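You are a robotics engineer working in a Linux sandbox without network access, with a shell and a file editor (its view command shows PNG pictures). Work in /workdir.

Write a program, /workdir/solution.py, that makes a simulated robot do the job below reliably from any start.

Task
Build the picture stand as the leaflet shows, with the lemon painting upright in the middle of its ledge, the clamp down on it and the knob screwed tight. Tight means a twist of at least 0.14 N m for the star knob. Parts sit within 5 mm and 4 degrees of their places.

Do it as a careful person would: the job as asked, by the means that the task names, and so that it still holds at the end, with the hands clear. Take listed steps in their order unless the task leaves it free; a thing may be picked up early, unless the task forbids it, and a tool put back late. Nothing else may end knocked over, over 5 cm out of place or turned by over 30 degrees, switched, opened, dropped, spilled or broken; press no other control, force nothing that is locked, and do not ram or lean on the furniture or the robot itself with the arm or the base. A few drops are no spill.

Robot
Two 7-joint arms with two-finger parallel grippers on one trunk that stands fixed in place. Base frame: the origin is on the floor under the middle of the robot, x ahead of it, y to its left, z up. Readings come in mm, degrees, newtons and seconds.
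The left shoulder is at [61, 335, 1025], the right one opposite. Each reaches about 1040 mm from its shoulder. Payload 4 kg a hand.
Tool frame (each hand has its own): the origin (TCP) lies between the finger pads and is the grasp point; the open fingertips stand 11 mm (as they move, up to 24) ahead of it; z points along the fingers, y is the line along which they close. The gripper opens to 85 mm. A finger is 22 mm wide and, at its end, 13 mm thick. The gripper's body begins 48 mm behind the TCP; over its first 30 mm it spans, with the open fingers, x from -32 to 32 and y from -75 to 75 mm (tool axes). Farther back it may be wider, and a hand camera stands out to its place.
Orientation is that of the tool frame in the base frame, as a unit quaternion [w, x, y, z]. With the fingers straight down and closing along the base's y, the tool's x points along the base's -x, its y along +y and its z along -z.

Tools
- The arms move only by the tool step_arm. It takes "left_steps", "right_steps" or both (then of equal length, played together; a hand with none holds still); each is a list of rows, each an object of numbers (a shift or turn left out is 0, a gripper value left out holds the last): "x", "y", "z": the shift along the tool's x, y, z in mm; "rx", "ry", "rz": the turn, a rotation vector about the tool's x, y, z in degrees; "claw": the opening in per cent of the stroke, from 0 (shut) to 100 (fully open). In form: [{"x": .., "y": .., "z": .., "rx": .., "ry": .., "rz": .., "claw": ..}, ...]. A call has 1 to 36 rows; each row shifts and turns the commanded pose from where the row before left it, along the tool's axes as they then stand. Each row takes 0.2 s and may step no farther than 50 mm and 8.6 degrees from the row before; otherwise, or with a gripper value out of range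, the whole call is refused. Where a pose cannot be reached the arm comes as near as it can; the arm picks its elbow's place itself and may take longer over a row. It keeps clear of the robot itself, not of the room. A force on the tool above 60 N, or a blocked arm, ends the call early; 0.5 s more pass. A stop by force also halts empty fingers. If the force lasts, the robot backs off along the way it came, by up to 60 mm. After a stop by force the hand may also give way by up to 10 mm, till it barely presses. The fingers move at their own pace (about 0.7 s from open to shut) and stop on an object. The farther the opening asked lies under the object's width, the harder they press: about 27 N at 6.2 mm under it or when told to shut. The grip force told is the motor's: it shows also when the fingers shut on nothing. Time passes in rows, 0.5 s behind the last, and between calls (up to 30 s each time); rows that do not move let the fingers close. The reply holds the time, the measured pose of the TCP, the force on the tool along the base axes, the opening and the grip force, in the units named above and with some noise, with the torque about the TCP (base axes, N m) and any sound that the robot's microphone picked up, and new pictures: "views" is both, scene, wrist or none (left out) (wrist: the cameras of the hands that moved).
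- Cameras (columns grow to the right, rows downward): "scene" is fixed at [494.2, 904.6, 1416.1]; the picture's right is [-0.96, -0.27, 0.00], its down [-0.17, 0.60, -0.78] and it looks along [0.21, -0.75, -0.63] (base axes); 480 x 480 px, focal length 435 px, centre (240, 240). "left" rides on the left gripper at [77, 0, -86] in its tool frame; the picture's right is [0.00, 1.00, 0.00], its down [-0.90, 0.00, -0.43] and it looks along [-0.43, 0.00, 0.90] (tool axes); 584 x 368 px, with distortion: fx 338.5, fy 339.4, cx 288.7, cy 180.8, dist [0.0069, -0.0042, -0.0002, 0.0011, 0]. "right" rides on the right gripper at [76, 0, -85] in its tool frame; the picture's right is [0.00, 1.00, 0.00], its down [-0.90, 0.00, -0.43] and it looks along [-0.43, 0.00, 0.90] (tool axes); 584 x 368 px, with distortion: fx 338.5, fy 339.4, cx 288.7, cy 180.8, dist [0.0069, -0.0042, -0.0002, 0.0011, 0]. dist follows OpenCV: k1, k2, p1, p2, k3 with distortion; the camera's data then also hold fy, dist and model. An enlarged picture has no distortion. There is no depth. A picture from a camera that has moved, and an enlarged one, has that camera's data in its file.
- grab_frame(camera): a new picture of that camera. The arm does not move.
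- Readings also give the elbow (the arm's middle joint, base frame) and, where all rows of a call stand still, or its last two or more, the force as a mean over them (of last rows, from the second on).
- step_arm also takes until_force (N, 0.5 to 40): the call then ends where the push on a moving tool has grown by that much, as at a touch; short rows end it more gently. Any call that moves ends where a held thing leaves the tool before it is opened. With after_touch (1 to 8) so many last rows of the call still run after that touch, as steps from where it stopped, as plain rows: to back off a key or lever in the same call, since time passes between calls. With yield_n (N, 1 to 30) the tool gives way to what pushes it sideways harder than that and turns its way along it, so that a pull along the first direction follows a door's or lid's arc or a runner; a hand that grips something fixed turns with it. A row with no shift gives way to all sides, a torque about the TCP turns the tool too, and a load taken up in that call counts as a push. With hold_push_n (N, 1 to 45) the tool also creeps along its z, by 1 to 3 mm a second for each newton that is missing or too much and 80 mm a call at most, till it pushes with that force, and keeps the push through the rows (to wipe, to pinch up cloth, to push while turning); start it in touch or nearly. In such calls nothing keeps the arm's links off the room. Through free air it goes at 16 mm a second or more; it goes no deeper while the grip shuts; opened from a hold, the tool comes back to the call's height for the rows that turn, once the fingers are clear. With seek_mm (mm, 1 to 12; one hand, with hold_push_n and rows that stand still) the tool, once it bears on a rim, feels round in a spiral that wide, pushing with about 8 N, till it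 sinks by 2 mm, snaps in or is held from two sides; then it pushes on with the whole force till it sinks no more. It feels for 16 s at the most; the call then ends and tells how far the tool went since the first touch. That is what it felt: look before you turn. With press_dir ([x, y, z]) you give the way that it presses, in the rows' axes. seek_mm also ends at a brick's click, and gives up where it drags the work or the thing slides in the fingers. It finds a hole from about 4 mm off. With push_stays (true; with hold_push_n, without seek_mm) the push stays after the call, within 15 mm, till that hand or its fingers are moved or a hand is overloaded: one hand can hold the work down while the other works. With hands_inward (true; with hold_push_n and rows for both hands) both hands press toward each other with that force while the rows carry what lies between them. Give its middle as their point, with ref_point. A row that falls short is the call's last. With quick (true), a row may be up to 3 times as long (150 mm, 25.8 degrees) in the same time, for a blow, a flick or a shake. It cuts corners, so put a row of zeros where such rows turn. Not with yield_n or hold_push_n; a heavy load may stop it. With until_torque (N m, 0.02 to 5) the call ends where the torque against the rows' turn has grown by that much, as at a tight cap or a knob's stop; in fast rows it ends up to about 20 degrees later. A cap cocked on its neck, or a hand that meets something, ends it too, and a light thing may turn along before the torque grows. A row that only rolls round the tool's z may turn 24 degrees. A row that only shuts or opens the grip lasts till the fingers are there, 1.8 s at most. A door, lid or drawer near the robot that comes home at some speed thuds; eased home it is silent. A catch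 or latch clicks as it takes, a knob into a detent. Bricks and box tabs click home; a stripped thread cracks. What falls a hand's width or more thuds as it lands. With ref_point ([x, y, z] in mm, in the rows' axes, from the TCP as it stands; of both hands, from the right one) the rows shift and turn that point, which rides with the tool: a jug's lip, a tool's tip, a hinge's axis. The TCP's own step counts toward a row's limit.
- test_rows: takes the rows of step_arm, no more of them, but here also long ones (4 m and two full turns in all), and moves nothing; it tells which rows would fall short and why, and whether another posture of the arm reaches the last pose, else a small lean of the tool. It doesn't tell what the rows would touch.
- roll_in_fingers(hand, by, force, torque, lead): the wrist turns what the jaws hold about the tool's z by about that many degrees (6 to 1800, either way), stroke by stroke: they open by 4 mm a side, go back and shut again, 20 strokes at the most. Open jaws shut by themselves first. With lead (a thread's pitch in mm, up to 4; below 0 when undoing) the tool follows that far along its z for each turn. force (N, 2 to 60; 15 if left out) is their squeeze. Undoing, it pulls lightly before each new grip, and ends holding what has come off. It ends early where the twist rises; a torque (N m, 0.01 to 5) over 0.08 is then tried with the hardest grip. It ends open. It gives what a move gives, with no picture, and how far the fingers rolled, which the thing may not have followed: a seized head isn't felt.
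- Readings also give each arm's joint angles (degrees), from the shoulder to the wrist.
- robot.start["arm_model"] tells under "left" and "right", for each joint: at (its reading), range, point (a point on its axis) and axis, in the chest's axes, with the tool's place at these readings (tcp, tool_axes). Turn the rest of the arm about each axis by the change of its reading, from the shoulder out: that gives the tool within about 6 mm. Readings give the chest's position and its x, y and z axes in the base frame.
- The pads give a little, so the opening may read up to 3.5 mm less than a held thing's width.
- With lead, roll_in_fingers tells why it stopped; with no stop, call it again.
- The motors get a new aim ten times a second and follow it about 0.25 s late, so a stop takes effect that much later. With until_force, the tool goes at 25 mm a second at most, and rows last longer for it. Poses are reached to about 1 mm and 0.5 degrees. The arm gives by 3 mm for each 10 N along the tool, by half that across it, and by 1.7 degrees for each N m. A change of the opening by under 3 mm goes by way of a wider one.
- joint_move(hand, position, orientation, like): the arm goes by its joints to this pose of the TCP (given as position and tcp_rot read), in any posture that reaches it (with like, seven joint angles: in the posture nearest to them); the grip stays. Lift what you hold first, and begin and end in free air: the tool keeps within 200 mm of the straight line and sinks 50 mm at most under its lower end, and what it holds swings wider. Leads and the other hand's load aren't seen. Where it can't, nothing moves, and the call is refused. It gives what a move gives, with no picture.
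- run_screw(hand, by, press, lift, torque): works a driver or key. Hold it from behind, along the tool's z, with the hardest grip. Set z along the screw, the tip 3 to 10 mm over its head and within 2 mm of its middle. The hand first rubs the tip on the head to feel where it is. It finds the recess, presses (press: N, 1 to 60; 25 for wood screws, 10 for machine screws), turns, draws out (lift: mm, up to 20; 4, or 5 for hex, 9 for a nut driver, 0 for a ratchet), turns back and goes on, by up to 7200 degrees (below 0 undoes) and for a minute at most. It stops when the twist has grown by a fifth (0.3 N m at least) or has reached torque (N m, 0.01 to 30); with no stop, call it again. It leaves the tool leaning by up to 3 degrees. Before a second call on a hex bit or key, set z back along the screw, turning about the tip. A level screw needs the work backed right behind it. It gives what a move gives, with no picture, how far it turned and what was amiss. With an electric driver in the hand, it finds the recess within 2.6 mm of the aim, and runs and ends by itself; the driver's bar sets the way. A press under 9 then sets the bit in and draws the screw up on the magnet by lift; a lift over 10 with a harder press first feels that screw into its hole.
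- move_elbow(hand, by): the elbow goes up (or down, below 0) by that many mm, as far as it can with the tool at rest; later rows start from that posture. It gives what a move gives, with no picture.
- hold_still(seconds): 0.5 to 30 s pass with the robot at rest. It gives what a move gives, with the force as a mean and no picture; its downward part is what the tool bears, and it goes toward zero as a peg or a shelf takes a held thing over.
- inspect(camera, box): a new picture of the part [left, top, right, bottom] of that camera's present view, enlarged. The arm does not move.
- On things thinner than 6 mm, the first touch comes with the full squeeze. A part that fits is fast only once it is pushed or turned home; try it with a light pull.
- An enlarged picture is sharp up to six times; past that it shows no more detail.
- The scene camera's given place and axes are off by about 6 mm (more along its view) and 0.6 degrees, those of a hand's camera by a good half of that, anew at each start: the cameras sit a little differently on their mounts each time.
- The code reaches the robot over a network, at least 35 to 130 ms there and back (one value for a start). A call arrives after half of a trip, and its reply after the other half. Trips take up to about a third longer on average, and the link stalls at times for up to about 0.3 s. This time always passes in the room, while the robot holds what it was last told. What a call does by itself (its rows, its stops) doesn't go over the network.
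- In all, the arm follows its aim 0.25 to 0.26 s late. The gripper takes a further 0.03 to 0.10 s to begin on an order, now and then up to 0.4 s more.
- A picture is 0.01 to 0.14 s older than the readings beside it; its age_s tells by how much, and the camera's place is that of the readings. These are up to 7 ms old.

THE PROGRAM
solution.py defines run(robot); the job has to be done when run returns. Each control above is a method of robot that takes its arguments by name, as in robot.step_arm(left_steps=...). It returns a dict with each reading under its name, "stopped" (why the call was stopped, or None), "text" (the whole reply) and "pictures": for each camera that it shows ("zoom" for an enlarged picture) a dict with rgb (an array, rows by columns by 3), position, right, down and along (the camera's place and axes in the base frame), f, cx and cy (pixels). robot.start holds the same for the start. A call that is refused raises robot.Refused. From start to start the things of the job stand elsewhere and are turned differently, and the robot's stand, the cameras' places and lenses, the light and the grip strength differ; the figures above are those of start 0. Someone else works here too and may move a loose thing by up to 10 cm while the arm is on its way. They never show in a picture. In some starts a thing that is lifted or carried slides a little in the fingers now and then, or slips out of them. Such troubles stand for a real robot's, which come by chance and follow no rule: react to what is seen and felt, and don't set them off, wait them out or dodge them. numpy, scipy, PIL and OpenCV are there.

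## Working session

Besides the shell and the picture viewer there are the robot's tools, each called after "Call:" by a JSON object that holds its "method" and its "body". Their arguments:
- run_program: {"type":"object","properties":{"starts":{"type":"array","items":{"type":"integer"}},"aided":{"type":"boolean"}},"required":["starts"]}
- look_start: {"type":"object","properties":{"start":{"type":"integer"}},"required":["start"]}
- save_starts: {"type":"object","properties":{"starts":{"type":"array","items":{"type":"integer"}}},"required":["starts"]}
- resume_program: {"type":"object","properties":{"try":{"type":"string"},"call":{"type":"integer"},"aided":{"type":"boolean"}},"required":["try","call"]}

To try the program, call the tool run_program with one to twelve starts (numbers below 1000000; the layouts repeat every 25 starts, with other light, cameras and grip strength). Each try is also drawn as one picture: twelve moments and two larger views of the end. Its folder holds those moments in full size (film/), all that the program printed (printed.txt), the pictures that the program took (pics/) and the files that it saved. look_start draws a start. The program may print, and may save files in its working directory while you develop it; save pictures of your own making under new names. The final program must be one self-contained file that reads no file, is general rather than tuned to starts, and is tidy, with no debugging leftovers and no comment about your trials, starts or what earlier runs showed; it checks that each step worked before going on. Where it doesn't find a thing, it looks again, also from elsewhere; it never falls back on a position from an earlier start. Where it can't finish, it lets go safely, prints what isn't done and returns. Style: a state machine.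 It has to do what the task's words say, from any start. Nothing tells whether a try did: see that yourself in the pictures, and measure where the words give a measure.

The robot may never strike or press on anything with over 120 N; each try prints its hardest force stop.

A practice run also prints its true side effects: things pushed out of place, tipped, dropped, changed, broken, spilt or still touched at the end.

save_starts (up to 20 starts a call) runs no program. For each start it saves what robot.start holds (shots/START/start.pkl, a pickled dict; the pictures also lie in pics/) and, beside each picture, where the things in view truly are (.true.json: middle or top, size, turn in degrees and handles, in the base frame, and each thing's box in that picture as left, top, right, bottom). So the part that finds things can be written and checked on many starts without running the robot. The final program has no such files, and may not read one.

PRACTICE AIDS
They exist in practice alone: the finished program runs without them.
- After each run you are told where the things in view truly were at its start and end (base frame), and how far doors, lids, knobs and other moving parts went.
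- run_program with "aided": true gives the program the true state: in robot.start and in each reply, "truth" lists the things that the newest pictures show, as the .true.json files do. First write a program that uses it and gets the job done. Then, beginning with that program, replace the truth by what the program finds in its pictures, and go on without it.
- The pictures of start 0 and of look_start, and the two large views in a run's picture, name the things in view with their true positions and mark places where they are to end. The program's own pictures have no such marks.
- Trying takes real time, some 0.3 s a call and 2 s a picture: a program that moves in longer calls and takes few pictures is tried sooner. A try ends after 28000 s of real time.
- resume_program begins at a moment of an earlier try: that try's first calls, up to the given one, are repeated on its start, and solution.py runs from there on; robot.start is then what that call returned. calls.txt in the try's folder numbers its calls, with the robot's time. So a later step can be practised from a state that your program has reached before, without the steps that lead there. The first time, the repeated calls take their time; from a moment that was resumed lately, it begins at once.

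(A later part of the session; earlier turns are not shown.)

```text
The stand is built and the knob is tight

start 15: the program ran to its end; ended at 1615 s after 675 calls; force stops 0; side effects: none; picture: runs/028_start15/film.png
truly, at the start (base frame, mm): stand base middle [663.0, 38.0, 766.0], turned -91.0 degrees; long mast middle [739.0, 233.0, 747.0], turned -91.0 degrees; side post middle [645.0, 289.0, 748.0], turned -98.0 degrees; side post middle [775.0, 380.0, 748.0], turned -61.0 degrees; canvas ledge middle [674.0, -180.0, 758.0], turned 168.0 degrees; top rail middle [726.0, 472.0, 749.0], turned -1.0 degrees; lemon painting middle [899.0, -238.0, 826.0], turned -72.0 degrees; canvas clamp middle [900.0, 48.0, 769.0], turned 167.0 degrees; star knob middle [646.0, -284.0, 761.0], turned 126.0 degrees
truly, at the end (base frame, mm): stand base middle [663.0, 38.0, 766.0], turned -91.0 degrees; long mast middle [668.0, 36.0, 900.0], turned -91.0 degrees; side post middle [654.0, -53.0, 847.0], turned -91.0 degrees; side post middle [657.0, 127.0, 847.0], turned -91.0 degrees; canvas ledge middle [632.0, 38.0, 806.0], turned -91.0 degrees; top rail middle [674.0, 35.0, 926.0], turned -91.0 degrees; lemon painting middle [640.0, 37.0, 881.0], turned -91.0 degrees; canvas clamp middle [672.0, 34.0, 980.0], turned -90.0 degrees; star knob middle [660.0, 34.0, 996.0], turned -106.0 degrees
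at[ 0.2 4.5 96.8 -1.1 0.2 0.2]
    at clamp 68.7 False [-0.3  0.7 -0.4]
    at clamp 5.5 False [-1.7  0.3 -0.7]
    at clamp -0.1 False [-1.  -0.2  3.4]
    [593] base 0.83 [-0.1 0.2 -0.1]; painting 348 0.82 0.77 [-0.1 0.1 -0.1 -1.8 0.  0.1]; HELD clamp 1051 0.63 0.62 d[ 0.2 -0.1 -0.1 0.1 0.6 0. ] at[ 0.  4.6 0.2 -0.3 -0.1 0.1]
    [599] base 0.76 [-0.1 0.1 0. ]; clamp 800 0.53 0.47 [-0.2 3.1 -0.2 -0.8 0.3 0.5]
    seated clamp [3.1 1. ]
[599] t=1298 cpu=432 choose_move
[599] t=1298 cpu=432 take knob right cost 24 w 27 grasp [-0.  0. 54.] [ 0.  0. -1.] fits
    [602] confirm knob 206 0.7 0.67 [-0.4 -0.1 -0.  -0.   0.  -0.3]
    [604] confirm knob 217 0.67 0.6 [-0.2 -0.  -0.  -0.  -0.  -0.1]
    [606] confirm knob 236 0.57 0.45 [-0.1 -0.2 -0.  -0.  -0.   0.2]
[610] t=1324 cpu=432 carry
    [614] base 0.63 [ 0.6 0.4 -0. ]; clamp 554 0.60 0.55 [ 0.3 2.4 -0.3 -1.1 -0.1 -0.2]
[619] t=1341 cpu=433 start_thread
    [623] base 0.67 [-0.7 0. -0. ]; clamp 1309 0.61 0.54 [ 0.2 2.5 -0.4 -1.1 -0.1 0.1]; HELD knob 491 0.59 0.52 d[-0.2 0.  1.1 0.1 -2.1 -0.1] at[ 1.6 -2.4 31.7 -1.1 -2. -60. ]
    [630] base 0.64 [0.3 0.1 0. ]; clamp 1426 0.60 0.51 [ 0.3 2.9 -0.3 -0.8 -0.1 0. ]; HELD knob 502 0.51 0.35 d[-0.9 -0.  0.  0.2 2.6 -0. ] at[  0.9  1.8  5.8  2.6  -0.1 -139. ]
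    [634] base 0.64 [-0.2 0.2 0. ]; clamp 1473 0.61 0.53 [ 0.2 2.8 -0.2 -0.8 -0.1 -0. ]; HELD knob 503 0.50 0.37 d[-0.1 0. -0.  0.1 -0.2 -0.1] at[ -0.8  0.4  -0.3  -0.9  -1. -139.1]
    touch True -3.9 [ 0.4 -0.6  2.5]
    turned -6.7 [-2.9  0.7  2.6]
    [643] base 0.64 [ 0.2 -0.7 0. ]; clamp 1345 0.63 0.56 [-0.3 2. -0.2 -0.4 -0. -0.1]; HELD knob 398 0.57 0.33 d[ 0.4 0. -0.1 -0.  0. -0.1] at[ -0.7  0.  -7.1 -0.4 -0.7 -99.5]
    pull False -5.0 [ 0.2 -0.4  3.4]
[644] t=1398 cpu=448 tighten
    [647] base 0.63 [-0.1 0.3 -0. ]; knob 538 0.62 0.59 [-0.5 0.1 -8.6 -0.8 0.2 20. ]
    [653] base 0.63 [0. 0.4 0.1]; knob 503 0.60 0.57 [ 0.9  0.2 -10.4 -0.8 -0.1 -16.3]
    height -7.3 None
    [659] base 0.62 [0.6 0. 0. ]; knob 515 0.64 0.58 [ 2.5  0. -12.3 -0.7  1.2 38.2]
    height -9.36 None
   [661 roll_in_fingers] STOP the twist at the wrist rose to the torque asked for
    [665] base 0.58 [ 1.  0.1 -0.1]; knob 538 0.65 0.64 [ 2.4 -0. -13.6 -1.5  0.9 -20. ]
    height -10.63 the twist at the wrist rose to the torque asked for
[666] t=1588 cpu=454 choose_move
[666] t=1588 cpu=454 finish
    [672] base 0.72 [-1.5 0. -0. ]; knob 419 0.57 0.54 [ 3.  -0. -13.7 -1.5  0.9 -20. ]
The stand is built and the knob is tight

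start 16: the program ran to its end; ended at 224 s after 86 calls; force stops 0; side effects: none; picture: runs/028_start16/film.png
truly, at the start (base frame, mm): stand base middle [611.0, 14.0, 766.0], turned -88.0 degrees; long mast middle [654.0, 190.0, 747.0], turned -93.0 degrees; side post middle [612.0, 260.0, 748.0], turned -91.0 degrees; side post middle [646.0, 297.0, 748.0], turned -90.0 degrees; canvas ledge middle [737.0, -215.0, 758.0], turned 176.0 degrees; top rail middle [759.0, 441.0, 749.0], turned 62.0 degrees; lemon painting middle [937.0, -183.0, 826.0], turned -91.0 degrees; canvas clamp middle [777.0, -30.0, 769.0], turned -16.0 degrees; star knob middle [548.0, -198.0, 761.0], turned 125.0 degrees; knob block middle [695.0, -345.0, 749.0], turned -90.0 degrees
truly, at the end (base frame, mm): stand base middle [611.0, 14.0, 766.0], turned -88.0 degrees; long mast middle [615.0, 14.0, 900.0], turned -88.0 degrees; side post middle [612.0, 260.0, 748.0], turned -91.0 degrees; side post middle [646.0, 297.0, 748.0], turned -90.0 degrees; canvas ledge middle [737.0, -215.0, 758.0], turned 176.0 degrees; top rail middle [759.0, 441.0, 749.0], turned 62.0 degrees; lemon painting middle [937.0, -183.0, 826.0], turned -91.0 degrees; canvas clamp middle [777.0, -30.0, 769.0], turned -16.0 degrees
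[0] t=0 cpu=4 survey
table -0.44173892945462273 0.2694033386893311 [-1.04 -1.65  0.77 -0.3  -0.37 -0.12 -0.13  0.9  -3.86 -0.05 -0.71  0.04 -0.  ]
    base [0.82]
    painting [0.8]
    ledge [0.85]
    mast [0.89, 0.8, 0.65, 0.66, 0.48]
    rail [0.89, 0.5]
    right post [0.84, 0.81, 0.64, 0.7, 0.65]
    left post [0.81, 0.64]
    clamp [0.61, 0.37, 0.41, 0.4, 0.4]
    knob [0.71, 0.63]
    block [0.66]
[33] t=76 cpu=29 search
[33] t=76 cpu=29 choose_site
site [610.  14.] -88 1955 ['right post']
site [630.   3.] -90 1956 ['right post']
site [612.   3.] -90 1979 ['right post']
site [625.  11.] -83 1988 ['right post']
site [645.   3.] -87 1971 ['right post', 'clamp']
site [618.   3.] -97 2021 ['right post']
[33] t=76 cpu=87 choose_move
[33] t=76 cpu=119 choose_move
[33] t=76 cpu=119 take mast left cost 49 w 28 grasp [  0. -22. 100.] [0. 1. 0.] fits
    [36] confirm mast 394 0.94 0.94 [-0.3  0.   0.7  0.  -0.   0. ]
    [38] confirm mast 397 0.94 0.92 [ 0.2  0.   0.5  0.   0.  -0. ]
    [40] confirm mast 294 0.91 0.91 [0.1 0.  0.  0.  0.  0. ]
[44] t=126 cpu=119 carry
    [47] base 0.69 [ 0.3 1. -0. ]
[52] t=145 cpu=121 insert
    [56] base 0.69 [ 0.1 0.1 -0.1]; HELD mast 685 0.71 0.65 d[-0.8 -0.1 0.5 -0.1 0. -0.1] at[-0.4 -0.4 59.  0.2 -0.  0. ]
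    [65] base 0.77 [-0.1 -0.3 0.1]; HELD mast 1616 0.59 0.56 d[-0.3 -0.1 -0.4 -0.1 -0.1 -0. ] at[ 0.7 0.6 35.3 0.1 -0.1 -0.1]
    at mast 25.6 True [-0.5 -0.4 -1.1]
    felt 0.8 13.6 [ 0.7 -1.4  0. ]
    at mast 3.5 False [-0.6 -2.1 -0.2]
    at mast 0.3 False [ 0.9 -2.5  4.4]
    [74] base 0.85 [-0.4 -0.5 0.1]; HELD mast 966 0.59 0.56 d[-3.9 -0. -0.4 -0.1 -0.1 -0. ] at[ 0. -0.1 -3.5 0.2 -0.2 -0.1]
    [80] base 0.84 [0.1 0.2 0. ]; mast 625 0.70 0.63 [-0.5 -0.1 -2.9 -1. -0.  0. ]
    seated mast [2.9 1. ]
[80] t=178 cpu=124 choose_move
No way to go on with the right post
[80] t=178 cpu=160 give_up
Not done: fitting the right post, fitting the left post, fitting the ledge, fitting the rail, fitting the painting, fitting the clamp, fitting the knob, tightening the knob

start 17: the program ran to its end; ended at 626 s after 262 calls; force stops 0; side effects: none; picture: runs/028_start17/film.png
truly, at the start (base frame, mm): stand base middle [681.0, -12.0, 766.0], turned 165.0 degrees; long mast middle [682.0, 180.0, 747.0], turned -95.0 degrees; side post middle [671.0, 242.0, 748.0], turned -89.0 degrees; side post middle [649.0, 318.0, 748.0], turned -94.0 degrees; canvas ledge middle [561.0, -312.0, 758.0], turned 78.0 degrees; top rail middle [747.0, 419.0, 749.0], turned 148.0 degrees; lemon painting middle [839.0, -321.0, 826.0], turned -106.0 degrees; canvas clamp middle [731.0, -244.0, 769.0], turned 72.0 degrees; star knob middle [713.0, -427.0, 761.0], turned 80.0 degrees; knob block middle [695.0, -345.0, 749.0], turned -90.0 degrees; painting rest middle [838.0, -321.0, 751.0], turned -106.0 degrees
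truly, at the end (base frame, mm): stand base middle [630.0, -9.0, 766.0], turned -90.0 degrees; long mast middle [634.0, -9.0, 900.0], turned -90.0 degrees; side post middle [671.0, 242.0, 748.0], turned -89.0 degrees; side post middle [642.0, 77.0, 776.0], turned 175.0 degrees; canvas ledge middle [561.0, -312.0, 758.0], turned 78.0 degrees; top rail middle [747.0, 419.0, 749.0], turned 148.0 degrees; lemon painting middle [839.0, -321.0, 826.0], turned -106.0 degrees; canvas clamp middle [731.0, -244.0, 769.0], turned 72.0 degrees; star knob middle [713.0, -427.0, 761.0], turned 80.0 degrees
-0.2  0.  -0.  -0.  -0.3]
    [158] confirm painting 331 0.79 0.75 [ 0.  -0.1  0.  -0.1 -0.  -0.1]
    [158] confirm clamp 652 0.64 0.57 [ 0.4 -0.   0.2 -0.   0.6  0. ]
    [158] confirm knob 270 0.58 0.49 [-0.5  1.3 -0.  -0.   0.  -2.8]
    [158] confirm block 298 0.59 0.57 [-0.8  1.2  0.  -0.  -0.   0.5]
    right post [0.1, 0.17]
    right post [0.15, 0.28, 0.18, 0.32, 0.17, 0.15, 0.25, 0.15, 0.24, 0.17, 0.16, 0.19, 0.11, 0.15]
    [192] confirm base 8307 0.63 0.6 [-0.3 -0.1 -0.   0.  -0.   0. ]
    [192] confirm left post 1709 0.82 0.58 [-0.3  0.  -0.1 -0.   0.  -0. ]
    [192] confirm ledge 2977 0.87 0.85 [-0.8 -0.3 -0.  -0.   0.  -0.1]
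    [192] confirm rail 2362 0.89 0.82 [ 0.1 -0.5 -0.  -0.  -0.   0.1]
    [192] confirm painting 1707 0.87 0.81 [-0.3 -0.3  0.   0.1 -0.  -0.1]
    [192] confirm clamp 2110 0.62 0.6 [-0.7  0.  -0.2 -0.  -0.1 -0. ]
    [192] confirm knob 769 0.55 0.51 [ 0.5 -1.2 -0.  -0.  -0.   1.8]
    [192] confirm block 1076 0.57 0.46 [ 0.6 -1.5  0.   0.  -0.  -0.8]
    right post [0.21, 0.18, 0.24, 0.23, 0.16]
    [227] confirm base 8697 0.65 0.61 [ 0.1  0.  -0.   0.  -0.  -0. ]
    [227] confirm left post 1591 0.82 0.6 [-0.  -0.   0.1 -0.   0.  -0. ]
    [227] confirm ledge 3233 0.9 0.89 [ 0.1 -0.1 -0.  -0.   0.   0. ]
    [227] confirm rail 2172 0.88 0.83 [-0.1  0.1 -0.  -0.  -0.   0. ]
    [227] confirm painting 2369 0.83 0.76 [ 0.   0.2 -0.   0.   0.   0. ]
    [227] confirm clamp 1983 0.65 0.62 [ 0.1  0.  -0.  -0.  -0.1  0. ]
    [227] confirm knob 680 0.6 0.57 [ 0.   0.1 -0.  -0.  -0.   0.1]
    [227] confirm block 974 0.56 0.42 [-0.  -0.4  0.  -0.  -0.  -0. ]
    right post [0.26, 0.19, 0.22, 0.2, 0.16]
    [259] confirm base 9134 0.69 0.67 [-0.  0. -0.  0. -0. -0.]
    [259] confirm left post 1364 0.83 0.57 [ 0.1  0.  -0.2  0.  -0.1 -0. ]
    [259] confirm ledge 2438 0.87 0.87 [-0.3  0.1 -0.  -0.  -0.  -0. ]
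    [259] confirm rail 2096 0.91 0.85 [ 0.  -0.4 -0.  -0.  -0.  -0. ]
    [259] confirm painting 2275 0.82 0.72 [ 0.   0.  -0.   0.1 -0.  -0. ]
    [259] confirm clamp 2212 0.62 0.57 [-0.1  0.  -0.  -0.   0.  -0. ]
    [259] confirm knob 593 0.63 0.6 [-0.1 -0.3 -0.   0.  -0.   0.2]
    [259] confirm block 1063 0.57 0.49 [ 0.   0.4  0.  -0.  -0.   0.2]
    right post [0.17, 0.12, 0.12, 0.28, 0.17]
Cannot find the right post
[259] t=618 cpu=127 give_up
Not done: fitting the right post, fitting the left post, fitting the ledge, fitting the rail, fitting the painting, fitting the clamp, fitting the knob, tightening the knob

start 18: the program ran to its end; ended at 1188 s after 506 calls; force stops 0; side effects: none; picture: runs/028_start18/film.png
truly, at the start (base frame, mm): stand base middle [623.0, 83.0, 766.0], turned -89.0 degrees; long mast middle [705.0, 284.0, 747.0], turned -87.0 degrees; side post middle [609.0, 357.0, 748.0], turned -90.0 degrees; side post middle [747.0, 420.0, 748.0], turned -84.0 degrees; canvas ledge middle [579.0, -226.0, 758.0], turned -85.0 degrees; top rail middle [673.0, 573.0, 749.0], turned -168.0 degrees; lemon painting middle [824.0, -161.0, 826.0], turned -75.0 degrees; canvas clamp middle [789.0, 84.0, 769.0], turned -34.0 degrees; star knob middle [672.0, -128.0, 761.0], turned -55.0 degrees; knob block middle [695.0, -245.0, 749.0], turned -90.0 degrees; painting rest middle [824.0, -161.0, 751.0], turned -75.0 degrees
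truly, at the end (base frame, mm): stand base middle [623.0, 83.0, 766.0], turned -89.0 degrees; long mast middle [627.0, 82.0, 900.0], turned -89.0 degrees; side post middle [612.0, 172.0, 847.0], turned -89.0 degrees; canvas ledge middle [591.0, 82.0, 806.0], turned -88.0 degrees; top rail middle [633.0, 82.0, 926.0], turned 91.0 degrees; lemon painting middle [599.0, 82.0, 881.0], turned -89.0 degrees; canvas clamp middle [631.0, 82.0, 980.0], turned -89.0 degrees; star knob middle [620.0, 82.0, 996.0], turned -87.0 degrees
  [423] base 0.66 [ 0.4 -0. -0. ]; painting 562 0.82 0.80 [ 1.2 -0. -0.2 -2. -0.1 0.1]; HELD clamp 940 0.59 0.53 d[-0.2 -0. -0.2 0. -0.2 -0. ] at[-0.8 3.9 0.4 -0.9 0.1 0.1]
    [429] base 0.70 [-0.1 0.1 0. ]; right post 128 0.27 0.27 [-0. -0.2 0. -0.9 -0. -0.1]; clamp 818 0.60 0.53 [-0.4 2.8 -0.3 -1.8 -0.1 -0.2]
    seated clamp [2.9 1.8]
[429] t=870 cpu=168 choose_move
[429] t=870 cpu=169 take knob right cost 24 w 27 grasp [ 0. -0. 54.] [-0.  0. -1.] fits
    [434] confirm knob 206 0.72 0.71 [ 0.  -0.6  0.  -0.  -0.  -0.2]
    [436] confirm knob 224 0.64 0.63 [ 0.2  0.  -0.   0.   0.  -0.3]
    [438] confirm knob 238 0.54 0.53 [-0.3  0.2 -0.   0.   0.   0.4]
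[442] t=893 cpu=169 carry
    [445] base 0.67 [-0.1 -0.4 -0. ]; clamp 484 0.61 0.57 [-0.9 2.9 -0.1 -1.3 -0.2 -0.2]
[450] t=909 cpu=171 start_thread
    [454] base 0.71 [0.4 0.3 0.1]; ledge 196 0.39 0.39 [ 0.  0.2 0. -0. -0.  0.3]; clamp 1124 0.62 0.59 [-0.9 2.8 -0.5 -1.5 -0.1 -0.1]; HELD knob 495 0.57 0.42 d[-0.  0.  0.6 0. -1.8 -0. ] at[ 0.7 -0.9 30.8 -1.4  2.8 180. ]
    [461] base 0.67 [-0.1 0.1 0. ]; clamp 1253 0.66 0.59 [-0.6 3. -0.5 -1.3 -0.1 -0. ]; HELD knob 496 0.51 0.46 d[-0.6 0.  0. -0.1 1.8 -0. ] at[ 0.  1.3 4.5 -1.6 -0.7 98.2]
    [465] base 0.67 [-0. -0.3 -0. ]; clamp 1278 0.66 0.59 [-0.6 3.1 -0.5 -1.3 -0.1 -0. ]; HELD knob 497 0.50 0.47 d[-0.1 0.  0.3 -0.  0.1 -0. ] at[-0.9 -0.6 -1. -0.9 0.8 98.2]
    touch False -3.9 [0.3 0.6 2.3]
    turned -7.6 [-2.1 -1.7  3.3]
    [474] base 0.66 [-0.4 -0.2 -0. ]; clamp 1171 0.64 0.57 [-1.4 2.4 -0.5 -0.7 -0.1 -0.4]; HELD knob 484 0.58 0.45 d[-0.  0. -0.1 -0.  0.2 0. ] at[ -1.7 -0.2 -7.8 -0.6  1.4 138.2]
    pull False -5.0 [ 0.8 -1.   1.2]
[475] t=980 cpu=197 tighten
    [478] base 0.67 [ 0.1 0.3 -0. ]; knob 609 0.66 0.63 [-1.8 -0.1 -9. -1.1 0.2 18.3]
    [484] base 0.69 [ 0.9 -0.1 0. ]; knob 590 0.64 0.62 [ -0.2  0.2 -11.3 -1.4  0.7 19.2]
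    height -7.53 None
    [490] base 0.70 [ 0.3 -0.1 -0. ]; knob 552 0.67 0.62 [ 0.1 -0.1 -13.9 -1.6  0.8 21.3]
    height -9.97 None
   [492 roll_in_fingers] STOP the twist at the wrist rose to the torque asked for
    [496] base 0.68 [ 0.4 0.3 -0. ]; knob 595 0.59 0.52 [ 0.2  0.3 -13.9 -1.7  0.5 -20.7]
    height -10.36 the twist at the wrist rose to the torque asked for
[497] t=1164 cpu=202 choose_move
[497] t=1164 cpu=202 finish
    [503] base 0.65 [-0.9 0.2 0. ]; right post 222 0.33 0.32 [-0. -0.2 0. -0.9 -0.1 -0. ]; knob 323 0.59 0.59 [ 0.7  0.2 -14.  -1.7  0.5 -20.7]
The stand is built and the knob is tight

start 19: the program ran to its end; ended at 1153 s after 506 calls; force stops 0; side effects: none; picture: runs/028_start19/film.png
truly, at the start (base frame, mm): stand base middle [644.0, 9.0, 766.0], turned -92.0 degrees; long mast middle [714.0, 195.0, 747.0], turned -87.0 degrees; side post middle [623.0, 253.0, 748.0], turned -95.0 degrees; side post middle [629.0, 305.0, 748.0], turned -87.0 degrees; canvas ledge middle [552.0, -301.0, 758.0], turned -91.0 degrees; top rail middle [733.0, 443.0, 749.0], turned -112.0 degrees; lemon painting middle [882.0, -276.0, 826.0], turned -79.0 degrees; canvas clamp middle [777.0, -219.0, 769.0], turned 111.0 degrees; star knob middle [663.0, -221.0, 761.0], turned -14.0 degrees; knob block middle [695.0, -345.0, 749.0], turned -90.0 degrees
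truly, at the end (base frame, mm): stand base middle [626.0, -1.0, 766.0], turned -83.0 degrees; long mast middle [630.0, -1.0, 900.0], turned -83.0 degrees; side post middle [629.0, -91.0, 847.0], turned -83.0 degrees; side post middle [607.0, 88.0, 847.0], turned -83.0 degrees; canvas ledge middle [595.0, -5.0, 806.0], turned -83.0 degrees; top rail middle [636.0, 0.0, 926.0], turned 97.0 degrees; lemon painting middle [603.0, -4.0, 881.0], turned -83.0 degrees; canvas clamp middle [634.0, -1.0, 980.0], turned -83.0 degrees; star knob middle [623.0, -2.0, 996.0], turned 86.0 degrees
2 0. ]; painting 390 0.85 0.79 [ 1.1 0.1 0.1 -1.6 -0.1 0. ]; HELD clamp 948 0.68 0.61 d[ 0.5 -0.1 0.  0. -0.1 -0.1] at[ 1.1 2.6 0. -0.8 -0. -0.3]
    [421] base 0.71 [ 0.7 0. -0. ]; clamp 763 0.74 0.63 [ 1.  2.7 -0.4 -1.4 -0.2 -0.8]
    seated clamp [2.9 1.7]
[421] t=807 cpu=154 choose_move
[421] t=807 cpu=154 take knob right cost 43 w 27 grasp [-0. -0. 54.] [ 0.  0. -1.] fits
    [425] confirm knob 205 0.7 0.68 [-0.  -0.  -0.  -0.   0.  -0.2]
    [427] confirm knob 213 0.72 0.71 [ 0.  -0.1 -0.  -0.  -0.  -0.1]
    [429] confirm knob 235 0.57 0.54 [-0.1  0.  -0.   0.  -0.   0.2]
[432] t=833 cpu=155 carry
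    [435] base 0.60 [ 1. -0.  0.1]; clamp 540 0.68 0.65 [ 0.5 2.6 0.1 -1.1 -0.2 -0.6]
[440] t=849 cpu=156 start_thread
    [444] base 0.60 [-1.1 0.1 0. ]; clamp 1208 0.65 0.55 [ 0.3 2.4 -0.3 -1.4 -0.1 -0.3]; HELD knob 522 0.52 0.45 d[ 0.8 0.1 -0.3 -0.1 -0.7 0. ] at[  0.1  0.1  32.3  0.3  -0.7 -120. ]
    [451] base 0.57 [0.3 0.1 0. ]; clamp 1245 0.68 0.66 [ 0.5 2.7 -0.2 -1.2 -0.1 -0.3]; HELD knob 443 0.53 0.40 d[-0.3 0.  0. -0.  0.8 0. ] at[ 0.1  0.7  4.7 -1.2  0.8 171.5]
    [455] base 0.57 [-0. -0.1 0. ]; clamp 1288 0.69 0.68 [ 0.6 2.6 -0.3 -1.2 -0. -0.4]; HELD knob 438 0.54 0.39 d[ 0.1 0. -0. -0.  0.1 0. ] at[ -0.  0.5 -0.3 -0.5  1.7 171.1]
    touch False -3.8 [-0.5  0.6  0.6]
    turned -7.3 [-3.   0.2  1.1]
    [464] base 0.57 [ 0. -0.1 -0. ]; clamp 1199 0.71 0.57 [ 0.5 2.3 0.4 -0.5 0.3 0.1]; HELD knob 447 0.58 0.50 d[ 0.2 0. -0.1 -0. -0.3 -0. ] at[  0.3  0.6  -7.5  -0.2  -2. -150. ]
    pull False -4.8 [ 1.1  0.5 -1. ]
[465] t=915 cpu=179 tighten
    [468] base 0.56 [0.2 0.3 0. ]; knob 594 0.62 0.58 [-0.  0.6 -8.3 -1.  0.5 31. ]
    [474] base 0.57 [-0.3 0. -0.1]; knob 545 0.62 0.59 [ -0.6  0.3 -10.6 -1.5  0.7 42.5]
    height -7.25 None
    [480] base 0.56 [0.1 0. 0. ]; knob 563 0.67 0.63 [ 0.  0.1 -13.  -1.9 -0.3 -13.2]
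    height -9.82 None
   [482 roll_in_fingers] STOP the twist at the wrist rose to the torque asked for
    [486] base 0.56 [ 0.3 0. -0. ]; knob 554 0.71 0.64 [ 0.9  0.2 -13.4 -1.9 -0.  -9.1]
    height -10.04 the twist at the wrist rose to the torque asked for
[487] t=1091 cpu=185 choose_move
[487] t=1091 cpu=185 push_back
    [496] confirm rest 526 0.78 0.76 [-9.1 33.2 -0.   0.  -0.  28.4]
[496] t=1123 cpu=187 choose_move
[496] t=1123 cpu=187 finish
    [503] base 0.76 [-0.4 0.1 -0. ]; left post 63 0.24 0.24 [ 0.1 -0.2 -0. -0.9 0.3 0.1]; knob 383 0.65 0.64 [ 0.9 -0.4 -13.9 -2.  -0.  -9.1]
The stand is built and the knob is tight

start 20: the program ran to its end; ended at 335 s after 152 calls; force stops 0; side effects: none; picture: runs/028_start20/film.png
truly, at the start (base frame, mm): stand base middle [680.0, 106.0, 766.0], turned -97.0 degrees; long mast middle [665.0, 291.0, 747.0], turned -88.0 degrees; side post middle [636.0, 343.0, 748.0], turned -90.0 degrees; side post middle [625.0, 422.0, 748.0], turned -95.0 degrees; canvas ledge middle [567.0, -300.0, 758.0], turned 117.0 degrees; top rail middle [729.0, 484.0, 749.0], turned -174.0 degrees; lemon painting middle [804.0, -226.0, 826.0], turned -78.0 degrees; canvas clamp middle [542.0, -103.0, 769.0], turned 119.0 degrees; star knob middle [696.0, -360.0, 761.0], turned -164.0 degrees; knob block middle [695.0, -245.0, 749.0], turned -90.0 degrees; painting rest middle [804.0, -226.0, 751.0], turned -78.0 degrees
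truly, at the end (base frame, mm): stand base middle [625.0, 101.0, 766.0], turned -83.0 degrees; long mast middle [629.0, 102.0, 900.0], turned -83.0 degrees; side post middle [636.0, 343.0, 748.0], turned -90.0 degrees; side post middle [572.0, 378.0, 748.0], turned -90.0 degrees; canvas ledge middle [567.0, -300.0, 758.0], turned 117.0 degrees; top rail middle [729.0, 484.0, 749.0], turned -174.0 degrees; lemon painting middle [804.0, -226.0, 826.0], turned -78.0 degrees; star knob middle [696.0, -360.0, 761.0], turned -164.0 degrees
mast 640 0.74 0.67 d[ 1. -0.1 -0.1 -0.1 -0.1 -0.2] at[-0.1 0.2 61.1 0.1 -0.3 -0. ]
    [91] base 0.79 [-0.1 0.  0. ]; HELD mast 1573 0.74 0.60 d[-0.2 0. -0.4 -0.  0.3 0.1] at[-0.8 -0.3 35.2 0.2 0.3 0. ]
    at mast 19.8 False [-0.6 -0.5 -1.2]
    at mast 3.6 False [ 0.1 -0.7 -0.3]
    at mast 0.7 True [ 1.5 -0.1 -0.4]
    [99] base 0.85 [0.1 0.1 0. ]; HELD mast 1005 0.70 0.60 d[ 0.1 -0. -0. -0.  0. -0. ] at[-0.1 0.2 0.9 0.2 0.1 0. ]
    [105] base 0.85 [-0.1 0.  0. ]; mast 930 0.69 0.60 [-0.3 -0.2 -1.1 -1. -0.  0.2]
    seated mast [1.2 1. ]
[105] t=214 cpu=76 choose_move
[105] t=214 cpu=77 take right post left cost 30 w 20 grasp [  0. -19. 100.] [0. 1. 0.] fits
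    [112] confirm right post 390 0.68 0.67 [ 0.3  0.  -0.2  0.  -0.2 -0. ]
    [114] confirm right post 394 0.68 0.65 [-0.1  0.  -0.1 -0.   0.  -0. ]
    [116] confirm right post 301 0.7 0.69 [-0.1  0.  -0.  -0.   0.  -0. ]
   [119 step_arm] STOP stopped in row 1 (left hand): the held thing left the tool; the commanded pose is now the measured one
Trouble: the right post did not come up
[119] t=242 cpu=78 recover
[122] t=248 cpu=78 search
    [132] confirm base 1786 0.72 0.67 [-0.5 -0.6 -0.   0.  -0.   0.1]
    [132] confirm left post 922 0.8 0.63 [-0.1  0.  -0.   0.   0.  -0. ]
    [132] confirm rail 1505 0.91 0.86 [-0.2 -0.1 -0.  -0.   0.  -0. ]
    right post [0.64, 0.8, 0.55, 0.58, 0.59]
    [132] found right post [625. 422. 748.] up [-0. -1. -0.]
[132] t=269 cpu=81 choose_move
[132] t=269 cpu=82 take right post left cost 32 w 20 grasp [  0. -19.  85.] [0. 1. 0.] fits
    [135] confirm right post 349 0.67 0.66 [-0.2  0.   0.   0.   0.  -0. ]
    [137] confirm right post 351 0.02 0.01 [ 1.9 -0.  -0.8 -0.  -2.2 -0. ]
Trouble: the right post is no longer where it was
[137] t=280 cpu=82 recover
[139] t=284 cpu=82 search
    [149] confirm base 1771 0.71 0.66 [ 0.2  0.1 -0.   0.  -0.  -0. ]
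    [149] confirm left post 917 0.8 0.62 [ 0.1  0.   0.1 -0.  -0.   0. ]
    [149] confirm rail 1500 0.91 0.87 [ 0.1 -0.  -0.  -0.   0.   0. ]
    right post [0.54, 0.73, 0.46, 0.55]
    right post [0.52, 0.54, 0.75, 0.49, 0.7, 0.44, 0.49, 0.43, 0.45, 0.4, 0.44, 0.4, 0.43, 0.5, 0.45, 0.46]
    [149] found right post [572. 378. 748.] up [ 0. -1. -0.]
[149] t=300 cpu=103 choose_move
No way to go on with the right post
[149] t=300 cpu=119 give_up
Not done: fitting the right post, fitting the left post, fitting the ledge, fitting the rail, fitting the painting, fitting the clamp, fitting the knob, tightening the knob

start 21: the program ran to its end; ended at 1090 s after 567 calls; force stops 0; side effects: none; picture: runs/028_start21/film.png
truly, at the start (base frame, mm): stand base middle [665.0, 39.0, 766.0], turned -179.0 degrees; long mast middle [653.0, 184.0, 747.0], turned -91.0 degrees; side post middle [731.0, 288.0, 748.0], turned -96.0 degrees; side post middle [652.0, 387.0, 748.0], turned -95.0 degrees; canvas ledge middle [554.0, -280.0, 758.0], turned -81.0 degrees; top rail middle [702.0, 453.0, 749.0], turned -172.0 degrees; lemon painting middle [850.0, -203.0, 826.0], turned -117.0 degrees; canvas clamp middle [727.0, -117.0, 769.0], turned -120.0 degrees; star knob middle [657.0, -403.0, 761.0], turned 115.0 degrees; knob block middle [695.0, -295.0, 749.0], turned -90.0 degrees
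truly, at the end (base frame, mm): stand base middle [679.0, -39.0, 766.0], turned -91.0 degrees; long mast middle [683.0, -39.0, 900.0], turned -91.0 degrees; side post middle [669.0, -129.0, 847.0], turned -91.0 degrees; side post middle [672.0, 51.0, 847.0], turned -91.0 degrees; canvas ledge middle [647.0, -38.0, 806.0], turned -91.0 degrees; top rail middle [647.0, 423.0, 749.0], turned -180.0 degrees; lemon painting middle [850.0, -203.0, 826.0], turned -117.0 degrees; canvas clamp middle [556.0, 282.0, 769.0], turned 0.0 degrees; star knob middle [657.0, -403.0, 761.0], turned 115.0 degrees
]
    [424] confirm rail 565 0.8 0.78 [ 0.1 -0.2 -0.  -0.  -0.  -0. ]
    [426] confirm rail 505 0.75 0.7 [-0.   0.3 -0.  -0.  -0.   0. ]
    [428] confirm rail 332 0.82 0.81 [-0.3 -0.1 -0.   0.  -0.   0. ]
[431] t=851 cpu=197 carry
[436] t=860 cpu=198 set_down
    [449] confirm rail 1112 0.76 0.73 [ 0.4 -0.2 -0.   0.  -0.   0.2]
[449] t=877 cpu=199 search
[449] t=877 cpu=199 choose_move
[449] t=877 cpu=209 take rail left cost 17 w 28 grasp [-0.  0. 26.] [ 0.  0. -1.] [646. 492.]
    [452] confirm rail 565 0.78 0.73 [ 0.1 -0.1 -0.   0.  -0.  -0. ]
    [454] confirm rail 507 0.76 0.67 [-0.4 -0.1 -0.  -0.  -0.   0. ]
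    [456] confirm rail 335 0.82 0.81 [ 0.   0.2 -0.   0.  -0.  -0. ]
[459] t=900 cpu=210 carry
[464] t=910 cpu=211 set_down
    [477] confirm rail 1111 0.76 0.74 [ 0.1  0.9 -0.   0.  -0.   0.1]
[477] t=926 cpu=211 search
[477] t=926 cpu=211 choose_move
[477] t=926 cpu=220 take rail left cost 16 w 28 grasp [-0.  0. 26.] [ 0.  0. -1.] [646. 422.]
    [480] confirm rail 565 0.8 0.76 [ 0.2 -0.2 -0.  -0.  -0.  -0. ]
    [482] confirm rail 506 0.75 0.7 [-0.2  0.3 -0.  -0.  -0.  -0. ]
    [484] confirm rail 332 0.81 0.8 [ 0.1 -0.2 -0.  -0.  -0.   0. ]
[488] t=949 cpu=220 carry
[493] t=958 cpu=221 set_down
    [506] confirm rail 1111 0.76 0.74 [ 0.7  0.9 -0.   0.  -0.   0. ]
[506] t=974 cpu=221 search
[506] t=974 cpu=221 choose_move
[506] t=974 cpu=229 take rail left cost 17 w 28 grasp [-0.  0. 26.] [ 0.  0. -1.] [646. 492.]
    [509] confirm rail 565 0.77 0.73 [-0.1 -0.1 -0.   0.  -0.  -0. ]
    [511] confirm rail 505 0.75 0.64 [ 0.   0.2 -0.   0.  -0.   0. ]
    [513] confirm rail 337 0.81 0.8 [-0.2 -0.1 -0.   0.  -0.   0. ]
[517] t=996 cpu=229 carry
[522] t=1006 cpu=230 set_down
    [535] confirm rail 1114 0.76 0.74 [ 0.9 -0.  -0.   0.  -0.  -0.1]
[535] t=1022 cpu=230 search
[535] t=1022 cpu=230 choose_move
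[535] t=1022 cpu=238 take rail left cost 16 w 28 grasp [-0.  0. 26.] [ 0.  0. -1.] [646. 422.]
    [538] confirm rail 565 0.79 0.75 [-0.1 -0.  -0.  -0.  -0.  -0.1]
    [540] confirm rail 507 0.75 0.66 [-0.1  0.  -0.  -0.  -0.   0. ]
    [542] confirm rail 333 0.81 0.8 [-0.1  0.1 -0.  -0.  -0.   0. ]
[545] t=1044 cpu=239 carry
[550] t=1053 cpu=239 set_down
    [563] confirm rail 1111 0.76 0.71 [ 0.7  0.8 -0.   0.  -0.   0.1]
[563] t=1072 cpu=240 search
[563] t=1072 cpu=240 choose_move
No way to go on with the rail
[563] t=1072 cpu=249 give_up
Not done: fitting the rail, fitting the painting, fitting the clamp, fitting the knob, tightening the knob

start 22: the program ran to its end; ended at 1251 s after 568 calls; force stops 0; side effects: none; picture: runs/028_start22/film.png
truly, at the start (base frame, mm): stand base middle [631.0, 65.0, 766.0], turned -91.0 degrees; long mast middle [669.0, 236.0, 747.0], turned -92.0 degrees; side post middle [622.0, 281.0, 748.0], turned -91.0 degrees; side post middle [740.0, 360.0, 748.0], turned -85.0 degrees; canvas ledge middle [546.0, -277.0, 758.0], turned 109.0 degrees; top rail middle [681.0, 534.0, 749.0], turned 78.0 degrees; lemon painting middle [894.0, -118.0, 826.0], turned -59.0 degrees; canvas clamp middle [670.0, -154.0, 769.0], turned 42.0 degrees; star knob middle [719.0, -381.0, 761.0], turned -58.0 degrees; knob block middle [695.0, -295.0, 749.0], turned -90.0 degrees
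truly, at the end (base frame, mm): stand base middle [625.0, 46.0, 766.0], turned -83.0 degrees; long mast middle [629.0, 45.0, 900.0], turned -83.0 degrees; side post middle [627.0, -45.0, 847.0], turned -83.0 degrees; side post middle [607.0, 134.0, 847.0], turned -83.0 degrees; canvas ledge middle [594.0, 42.0, 806.0], turned -83.0 degrees; top rail middle [636.0, 46.0, 926.0], turned -83.0 degrees; lemon painting middle [602.0, 43.0, 881.0], turned -84.0 degrees; canvas clamp middle [634.0, 45.0, 980.0], turned -84.0 degrees; star knob middle [622.0, 43.0, 996.0], turned -95.0 degrees
  3.6]
    [486] base 0.87 [-0.2 -0. -0.1]; painting 103 0.91 0.81 [ 0. -0.5 0.1 -1.8 -0.  0.1]; HELD clamp 781 0.63 0.61 d[ 0.5 -0. -0.3 0.  0.2 -0.1] at[ 0.8 2.3 -0.2 -1.2 -0. -0.1]
    [492] base 0.88 [ 0.4 -0.3 0. ]; clamp 708 0.71 0.66 [ 0.4 1.8 -0.4 -1.7 -0.2 -0.3]
    seated clamp [1.9 1.7]
[492] t=952 cpu=173 choose_move
[492] t=952 cpu=174 take knob right cost 30 w 27 grasp [-0.  0. 54.] [ 0.  0. -1.] fits
    [496] confirm knob 206 0.71 0.67 [ 0.1  0.1 -0.  -0.  -0.   0. ]
    [498] confirm knob 223 0.62 0.59 [-0.2 -0.2 -0.  -0.   0.   0.2]
    [500] confirm knob 238 0.59 0.51 [ 0.3 -0.  -0.  -0.   0.  -0.3]
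[503] t=972 cpu=174 carry
    [506] base 0.56 [-0.6 -0.5 -0.1]; mast 136 0.39 0.35 [-0. -0.2 0.1 -0.9 0. -0. ]; clamp 556 0.61 0.60 [ 0.3 2.1 -0.3 -1.4 -0.1 0. ]
[511] t=986 cpu=175 start_thread
    [515] base 0.61 [0.5 0.3 0.2]; clamp 1327 0.67 0.65 [ 0.3 2. -0.3 -1.5 -0.1 -0. ]; HELD knob 541 0.49 0.44 d[-0.8 -0. -0.1 -0.  1.9 -0. ] at[ 1.3 -1.2 32.1 -1.  -1.9 -59.9]
    [522] base 0.66 [-0.2 0.1 0. ]; clamp 1441 0.64 0.61 [ 0.4 2.1 -0.6 -1.3 -0.1 -0.1]; HELD knob 455 0.47 0.30 d[ 0.9 0.  0.2 0. -1.1 -0.1] at[ 0.3 -0.4 5.2 -1.9 1.7 48.5]
    [526] base 0.62 [ 0.3 -0.1 -0. ]; clamp 1456 0.65 0.62 [ 0.3 2.1 -0.6 -1.3 -0.1 -0.1]; HELD knob 453 0.52 0.37 d[ 0.3 0. -0.2 0.1 -0.7 -0.1] at[-0.4 -0.3 0.1 -1.6 1. 48.6]
    touch False -3.7 [ 0.4  0.6 -1.4]
    turned -7.7 [-3.2  0.5  1.2]
    [535] base 0.26 [-0.1 -1.2 -0. ]; left post 114 0.38 0.29 [ 0. -0.2 0. -1.  0.  0.2]; clamp 1199 0.63 0.60 [ 0.3 2.  0.4 -0.9 0.5 0.2]; HELD knob 472 0.53 0.41 d[ 1.1 0.  0.1 0.1 -1.8 0. ] at[ 0.5 0.4 -7.4 -2.6 2.6 88. ]
    pull False -4.9 [ 0.6 -0.2 -1.2]
[536] t=1048 cpu=200 tighten
    [539] base 0.70 [0.1 1.2 0.1]; knob 613 0.56 0.52 [ 0.2 0.3 -7.9 -1.2 0.5 29. ]
    [545] base 0.74 [-0.3 0.1 0. ]; knob 569 0.54 0.51 [ 0.4 -0.3 -10.1 -1.6  0.6 38.5]
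    height -7.43 None
    [551] base 0.62 [0.6 0. 0. ]; knob 587 0.55 0.45 [ 1.6  0.1 -11.9 -1.  1.1 39.2]
    height -9.22 None
   [553 roll_in_fingers] STOP the twist at the wrist rose to the torque asked for
    [557] base 0.47 [ 1.2 0. -0.1]; knob 566 0.62 0.53 [ 0.9 -0.4 -13.  -1.7  0.1 -12.1]
    height -10.07 the twist at the wrist rose to the torque asked for
[558] t=1225 cpu=206 choose_move
[558] t=1225 cpu=206 finish
    [564] base 0.75 [-1.8 -0.2 0.1]; right post 140 0.16 0.16 [-0.1 -0.2 -0. -0.9 -0.4 0.1]; knob 422 0.57 0.54 [ 2.  -0.5 -14.4 -1.8  0.1 -12.1]
The stand is built and the knob is tight

start 23: the program ran to its end; ended at 1428 s after 608 calls; force stops 0; side effects: none; picture: runs/028_start23/film.png
truly, at the start (base frame, mm): stand base middle [635.0, -1.0, 766.0], turned -95.0 degrees; long mast middle [664.0, 193.0, 747.0], turned -94.0 degrees; side post middle [636.0, 243.0, 748.0], turned -90.0 degrees; side post middle [665.0, 301.0, 748.0], turned -103.0 degrees; canvas ledge middle [563.0, -324.0, 758.0], turned 57.0 degrees; top rail middle [623.0, 444.0, 749.0], turned 153.0 degrees; lemon painting middle [882.0, -235.0, 826.0], turned -70.0 degrees; canvas clamp middle [833.0, -42.0, 769.0], turned 178.0 degrees; star knob middle [764.0, -279.0, 761.0], turned 115.0 degrees; knob block middle [762.0, -324.0, 749.0], turned -76.0 degrees
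truly, at the end (base frame, mm): stand base middle [645.0, -2.0, 766.0], turned -87.0 degrees; long mast middle [649.0, -1.0, 900.0], turned -87.0 degrees; side post middle [641.0, -92.0, 847.0], turned -87.0 degrees; side post middle [632.0, 88.0, 847.0], turned -87.0 degrees; canvas ledge middle [613.0, -3.0, 806.0], turned -87.0 degrees; top rail middle [655.0, 0.0, 926.0], turned 93.0 degrees; lemon painting middle [621.0, -3.0, 881.0], turned -87.0 degrees; canvas clamp middle [653.0, 0.0, 980.0], turned -88.0 degrees; star knob middle [642.0, -1.0, 996.0], turned 96.0 degrees
painting 607 0.70 0.67 [ 0.9 1.2 0.2 -1.2 0.  0.3]; HELD clamp 870 0.69 0.68 d[ 0.4 0. -0.2 -0.1 0.2 0.1] at[-0.2 2.8 -0. -1.1 0.3 -0.1]
    [522] base 0.67 [-1. -0.2 0.1]; right post 37 0.32 0.30 [-0. -0.2 0.1 -0.9 -0.1 0. ]; clamp 894 0.69 0.62 [ 0.4 2.6 -0.1 -1.3 0.2 0. ]
    seated clamp [2.6 1.3]
[522] t=1092 cpu=331 choose_move
[522] t=1092 cpu=332 take knob right cost 65 w 27 grasp [ 0. -0. 54.] [-0.  0. -1.] fits
    [525] confirm knob 206 0.69 0.64 [ 0.7 -0.8 -0.  -0.  -0.   1.9]
    [527] confirm knob 220 0.63 0.62 [ 0.1 -0.2 -0.  -0.   0.   0.5]
    [529] confirm knob 216 0.55 0.52 [-0.   0.3 -0.   0.   0.  -1. ]
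[533] t=1109 cpu=332 carry
    [538] base 0.66 [ 0.8 -0.5 0. ]; clamp 550 0.56 0.52 [ 0.2 2.8 -0.2 -1.1 -0.1 -0.3]
[543] t=1136 cpu=334 start_thread
    [547] base 0.67 [0.2 0.8 0.1]; clamp 1387 0.63 0.56 [ 0.2 2.8 -0.2 -1.2 0.1 -0.2]; HELD knob 471 0.53 0.50 d[ 0.4 -0.  0.4 -0.  0.2 0.1] at[ -1.4 -0.4 32.1 -0.3  0.1 -60.2]
    [553] base 0.67 [-0.3 -0.1 0. ]; clamp 1459 0.63 0.56 [ 0.4 2.9 -0.4 -1.1 0.1 -0.1]; HELD knob 463 0.55 0.52 d[ 0.3 0. -0.1 -0.  1.1 0.1] at[ 1.2  1.6  4.1 -1.1 -0.3 106.8]
    [557] base 0.66 [-0.3 0. -0. ]; clamp 1482 0.62 0.56 [ 0.4 3. -0.4 -1.  0.1 -0.2]; HELD knob 463 0.53 0.48 d[ 0.4 0.  0.1 -0.1 -0.8 0.1] at[ 1.1  0.6 -0.5 -0.9  1.7 106.7]
    touch False -3.9 [-0.4  0.2 -0.6]
    turned -7.6 [-3.6  0.5  1.5]
    [566] base 0.64 [ 0.6 -0.3 0. ]; clamp 1370 0.63 0.54 [ 1.9 1.8 1.7 -0.8 0.5 0.4]; HELD knob 466 0.57 0.45 d[ 1.1 -0. -0.5 0. -2.  0.1] at[ 2.1  1.5 -7.  -1.3  4.1 146.5]
    pull False -4.7 [ 0.4 -0.2 -0.5]
[567] t=1199 cpu=362 tighten
    [570] base 0.63 [-0.1 0.4 -0.1]; knob 594 0.60 0.60 [ 1.  0.4 -8.5 -1.1 0.7 27.3]
    [576] base 0.66 [-0.8 -0.2 -0.1]; knob 616 0.59 0.58 [ -1.  0.1 -10.7 -1.5  0.2 37.2]
    height -7.43 None
    [582] base 0.66 [-0.5 -0.  0. ]; knob 604 0.67 0.64 [ -0.5 -0.3 -13.2 -1.7  0.1 47.3]
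    height -9.89 None
   [584 roll_in_fingers] STOP the twist at the wrist rose to the torque asked for
    [588] base 0.67 [0.4 0.1 0. ]; knob 575 0.69 0.68 [ -0.4 -0.2 -13.7 -1.4 -0.1 -13.5]
    height -10.18 the twist at the wrist rose to the torque asked for
[589] t=1373 cpu=367 choose_move
[589] t=1373 cpu=367 push_back
    [600] confirm rest 445 0.56 0.17 [ 0.6 44.6  0.   0.  -0.  32.7]
[600] t=1404 cpu=369 choose_move
[600] t=1404 cpu=369 finish
    [606] base 0.75 [-0.2 0.2 -0.2]; knob 384 0.60 0.59 [ -0.8 -0.2 -14.4 -1.4 -0.1 -13.5]
The stand is built and the knob is tight
```

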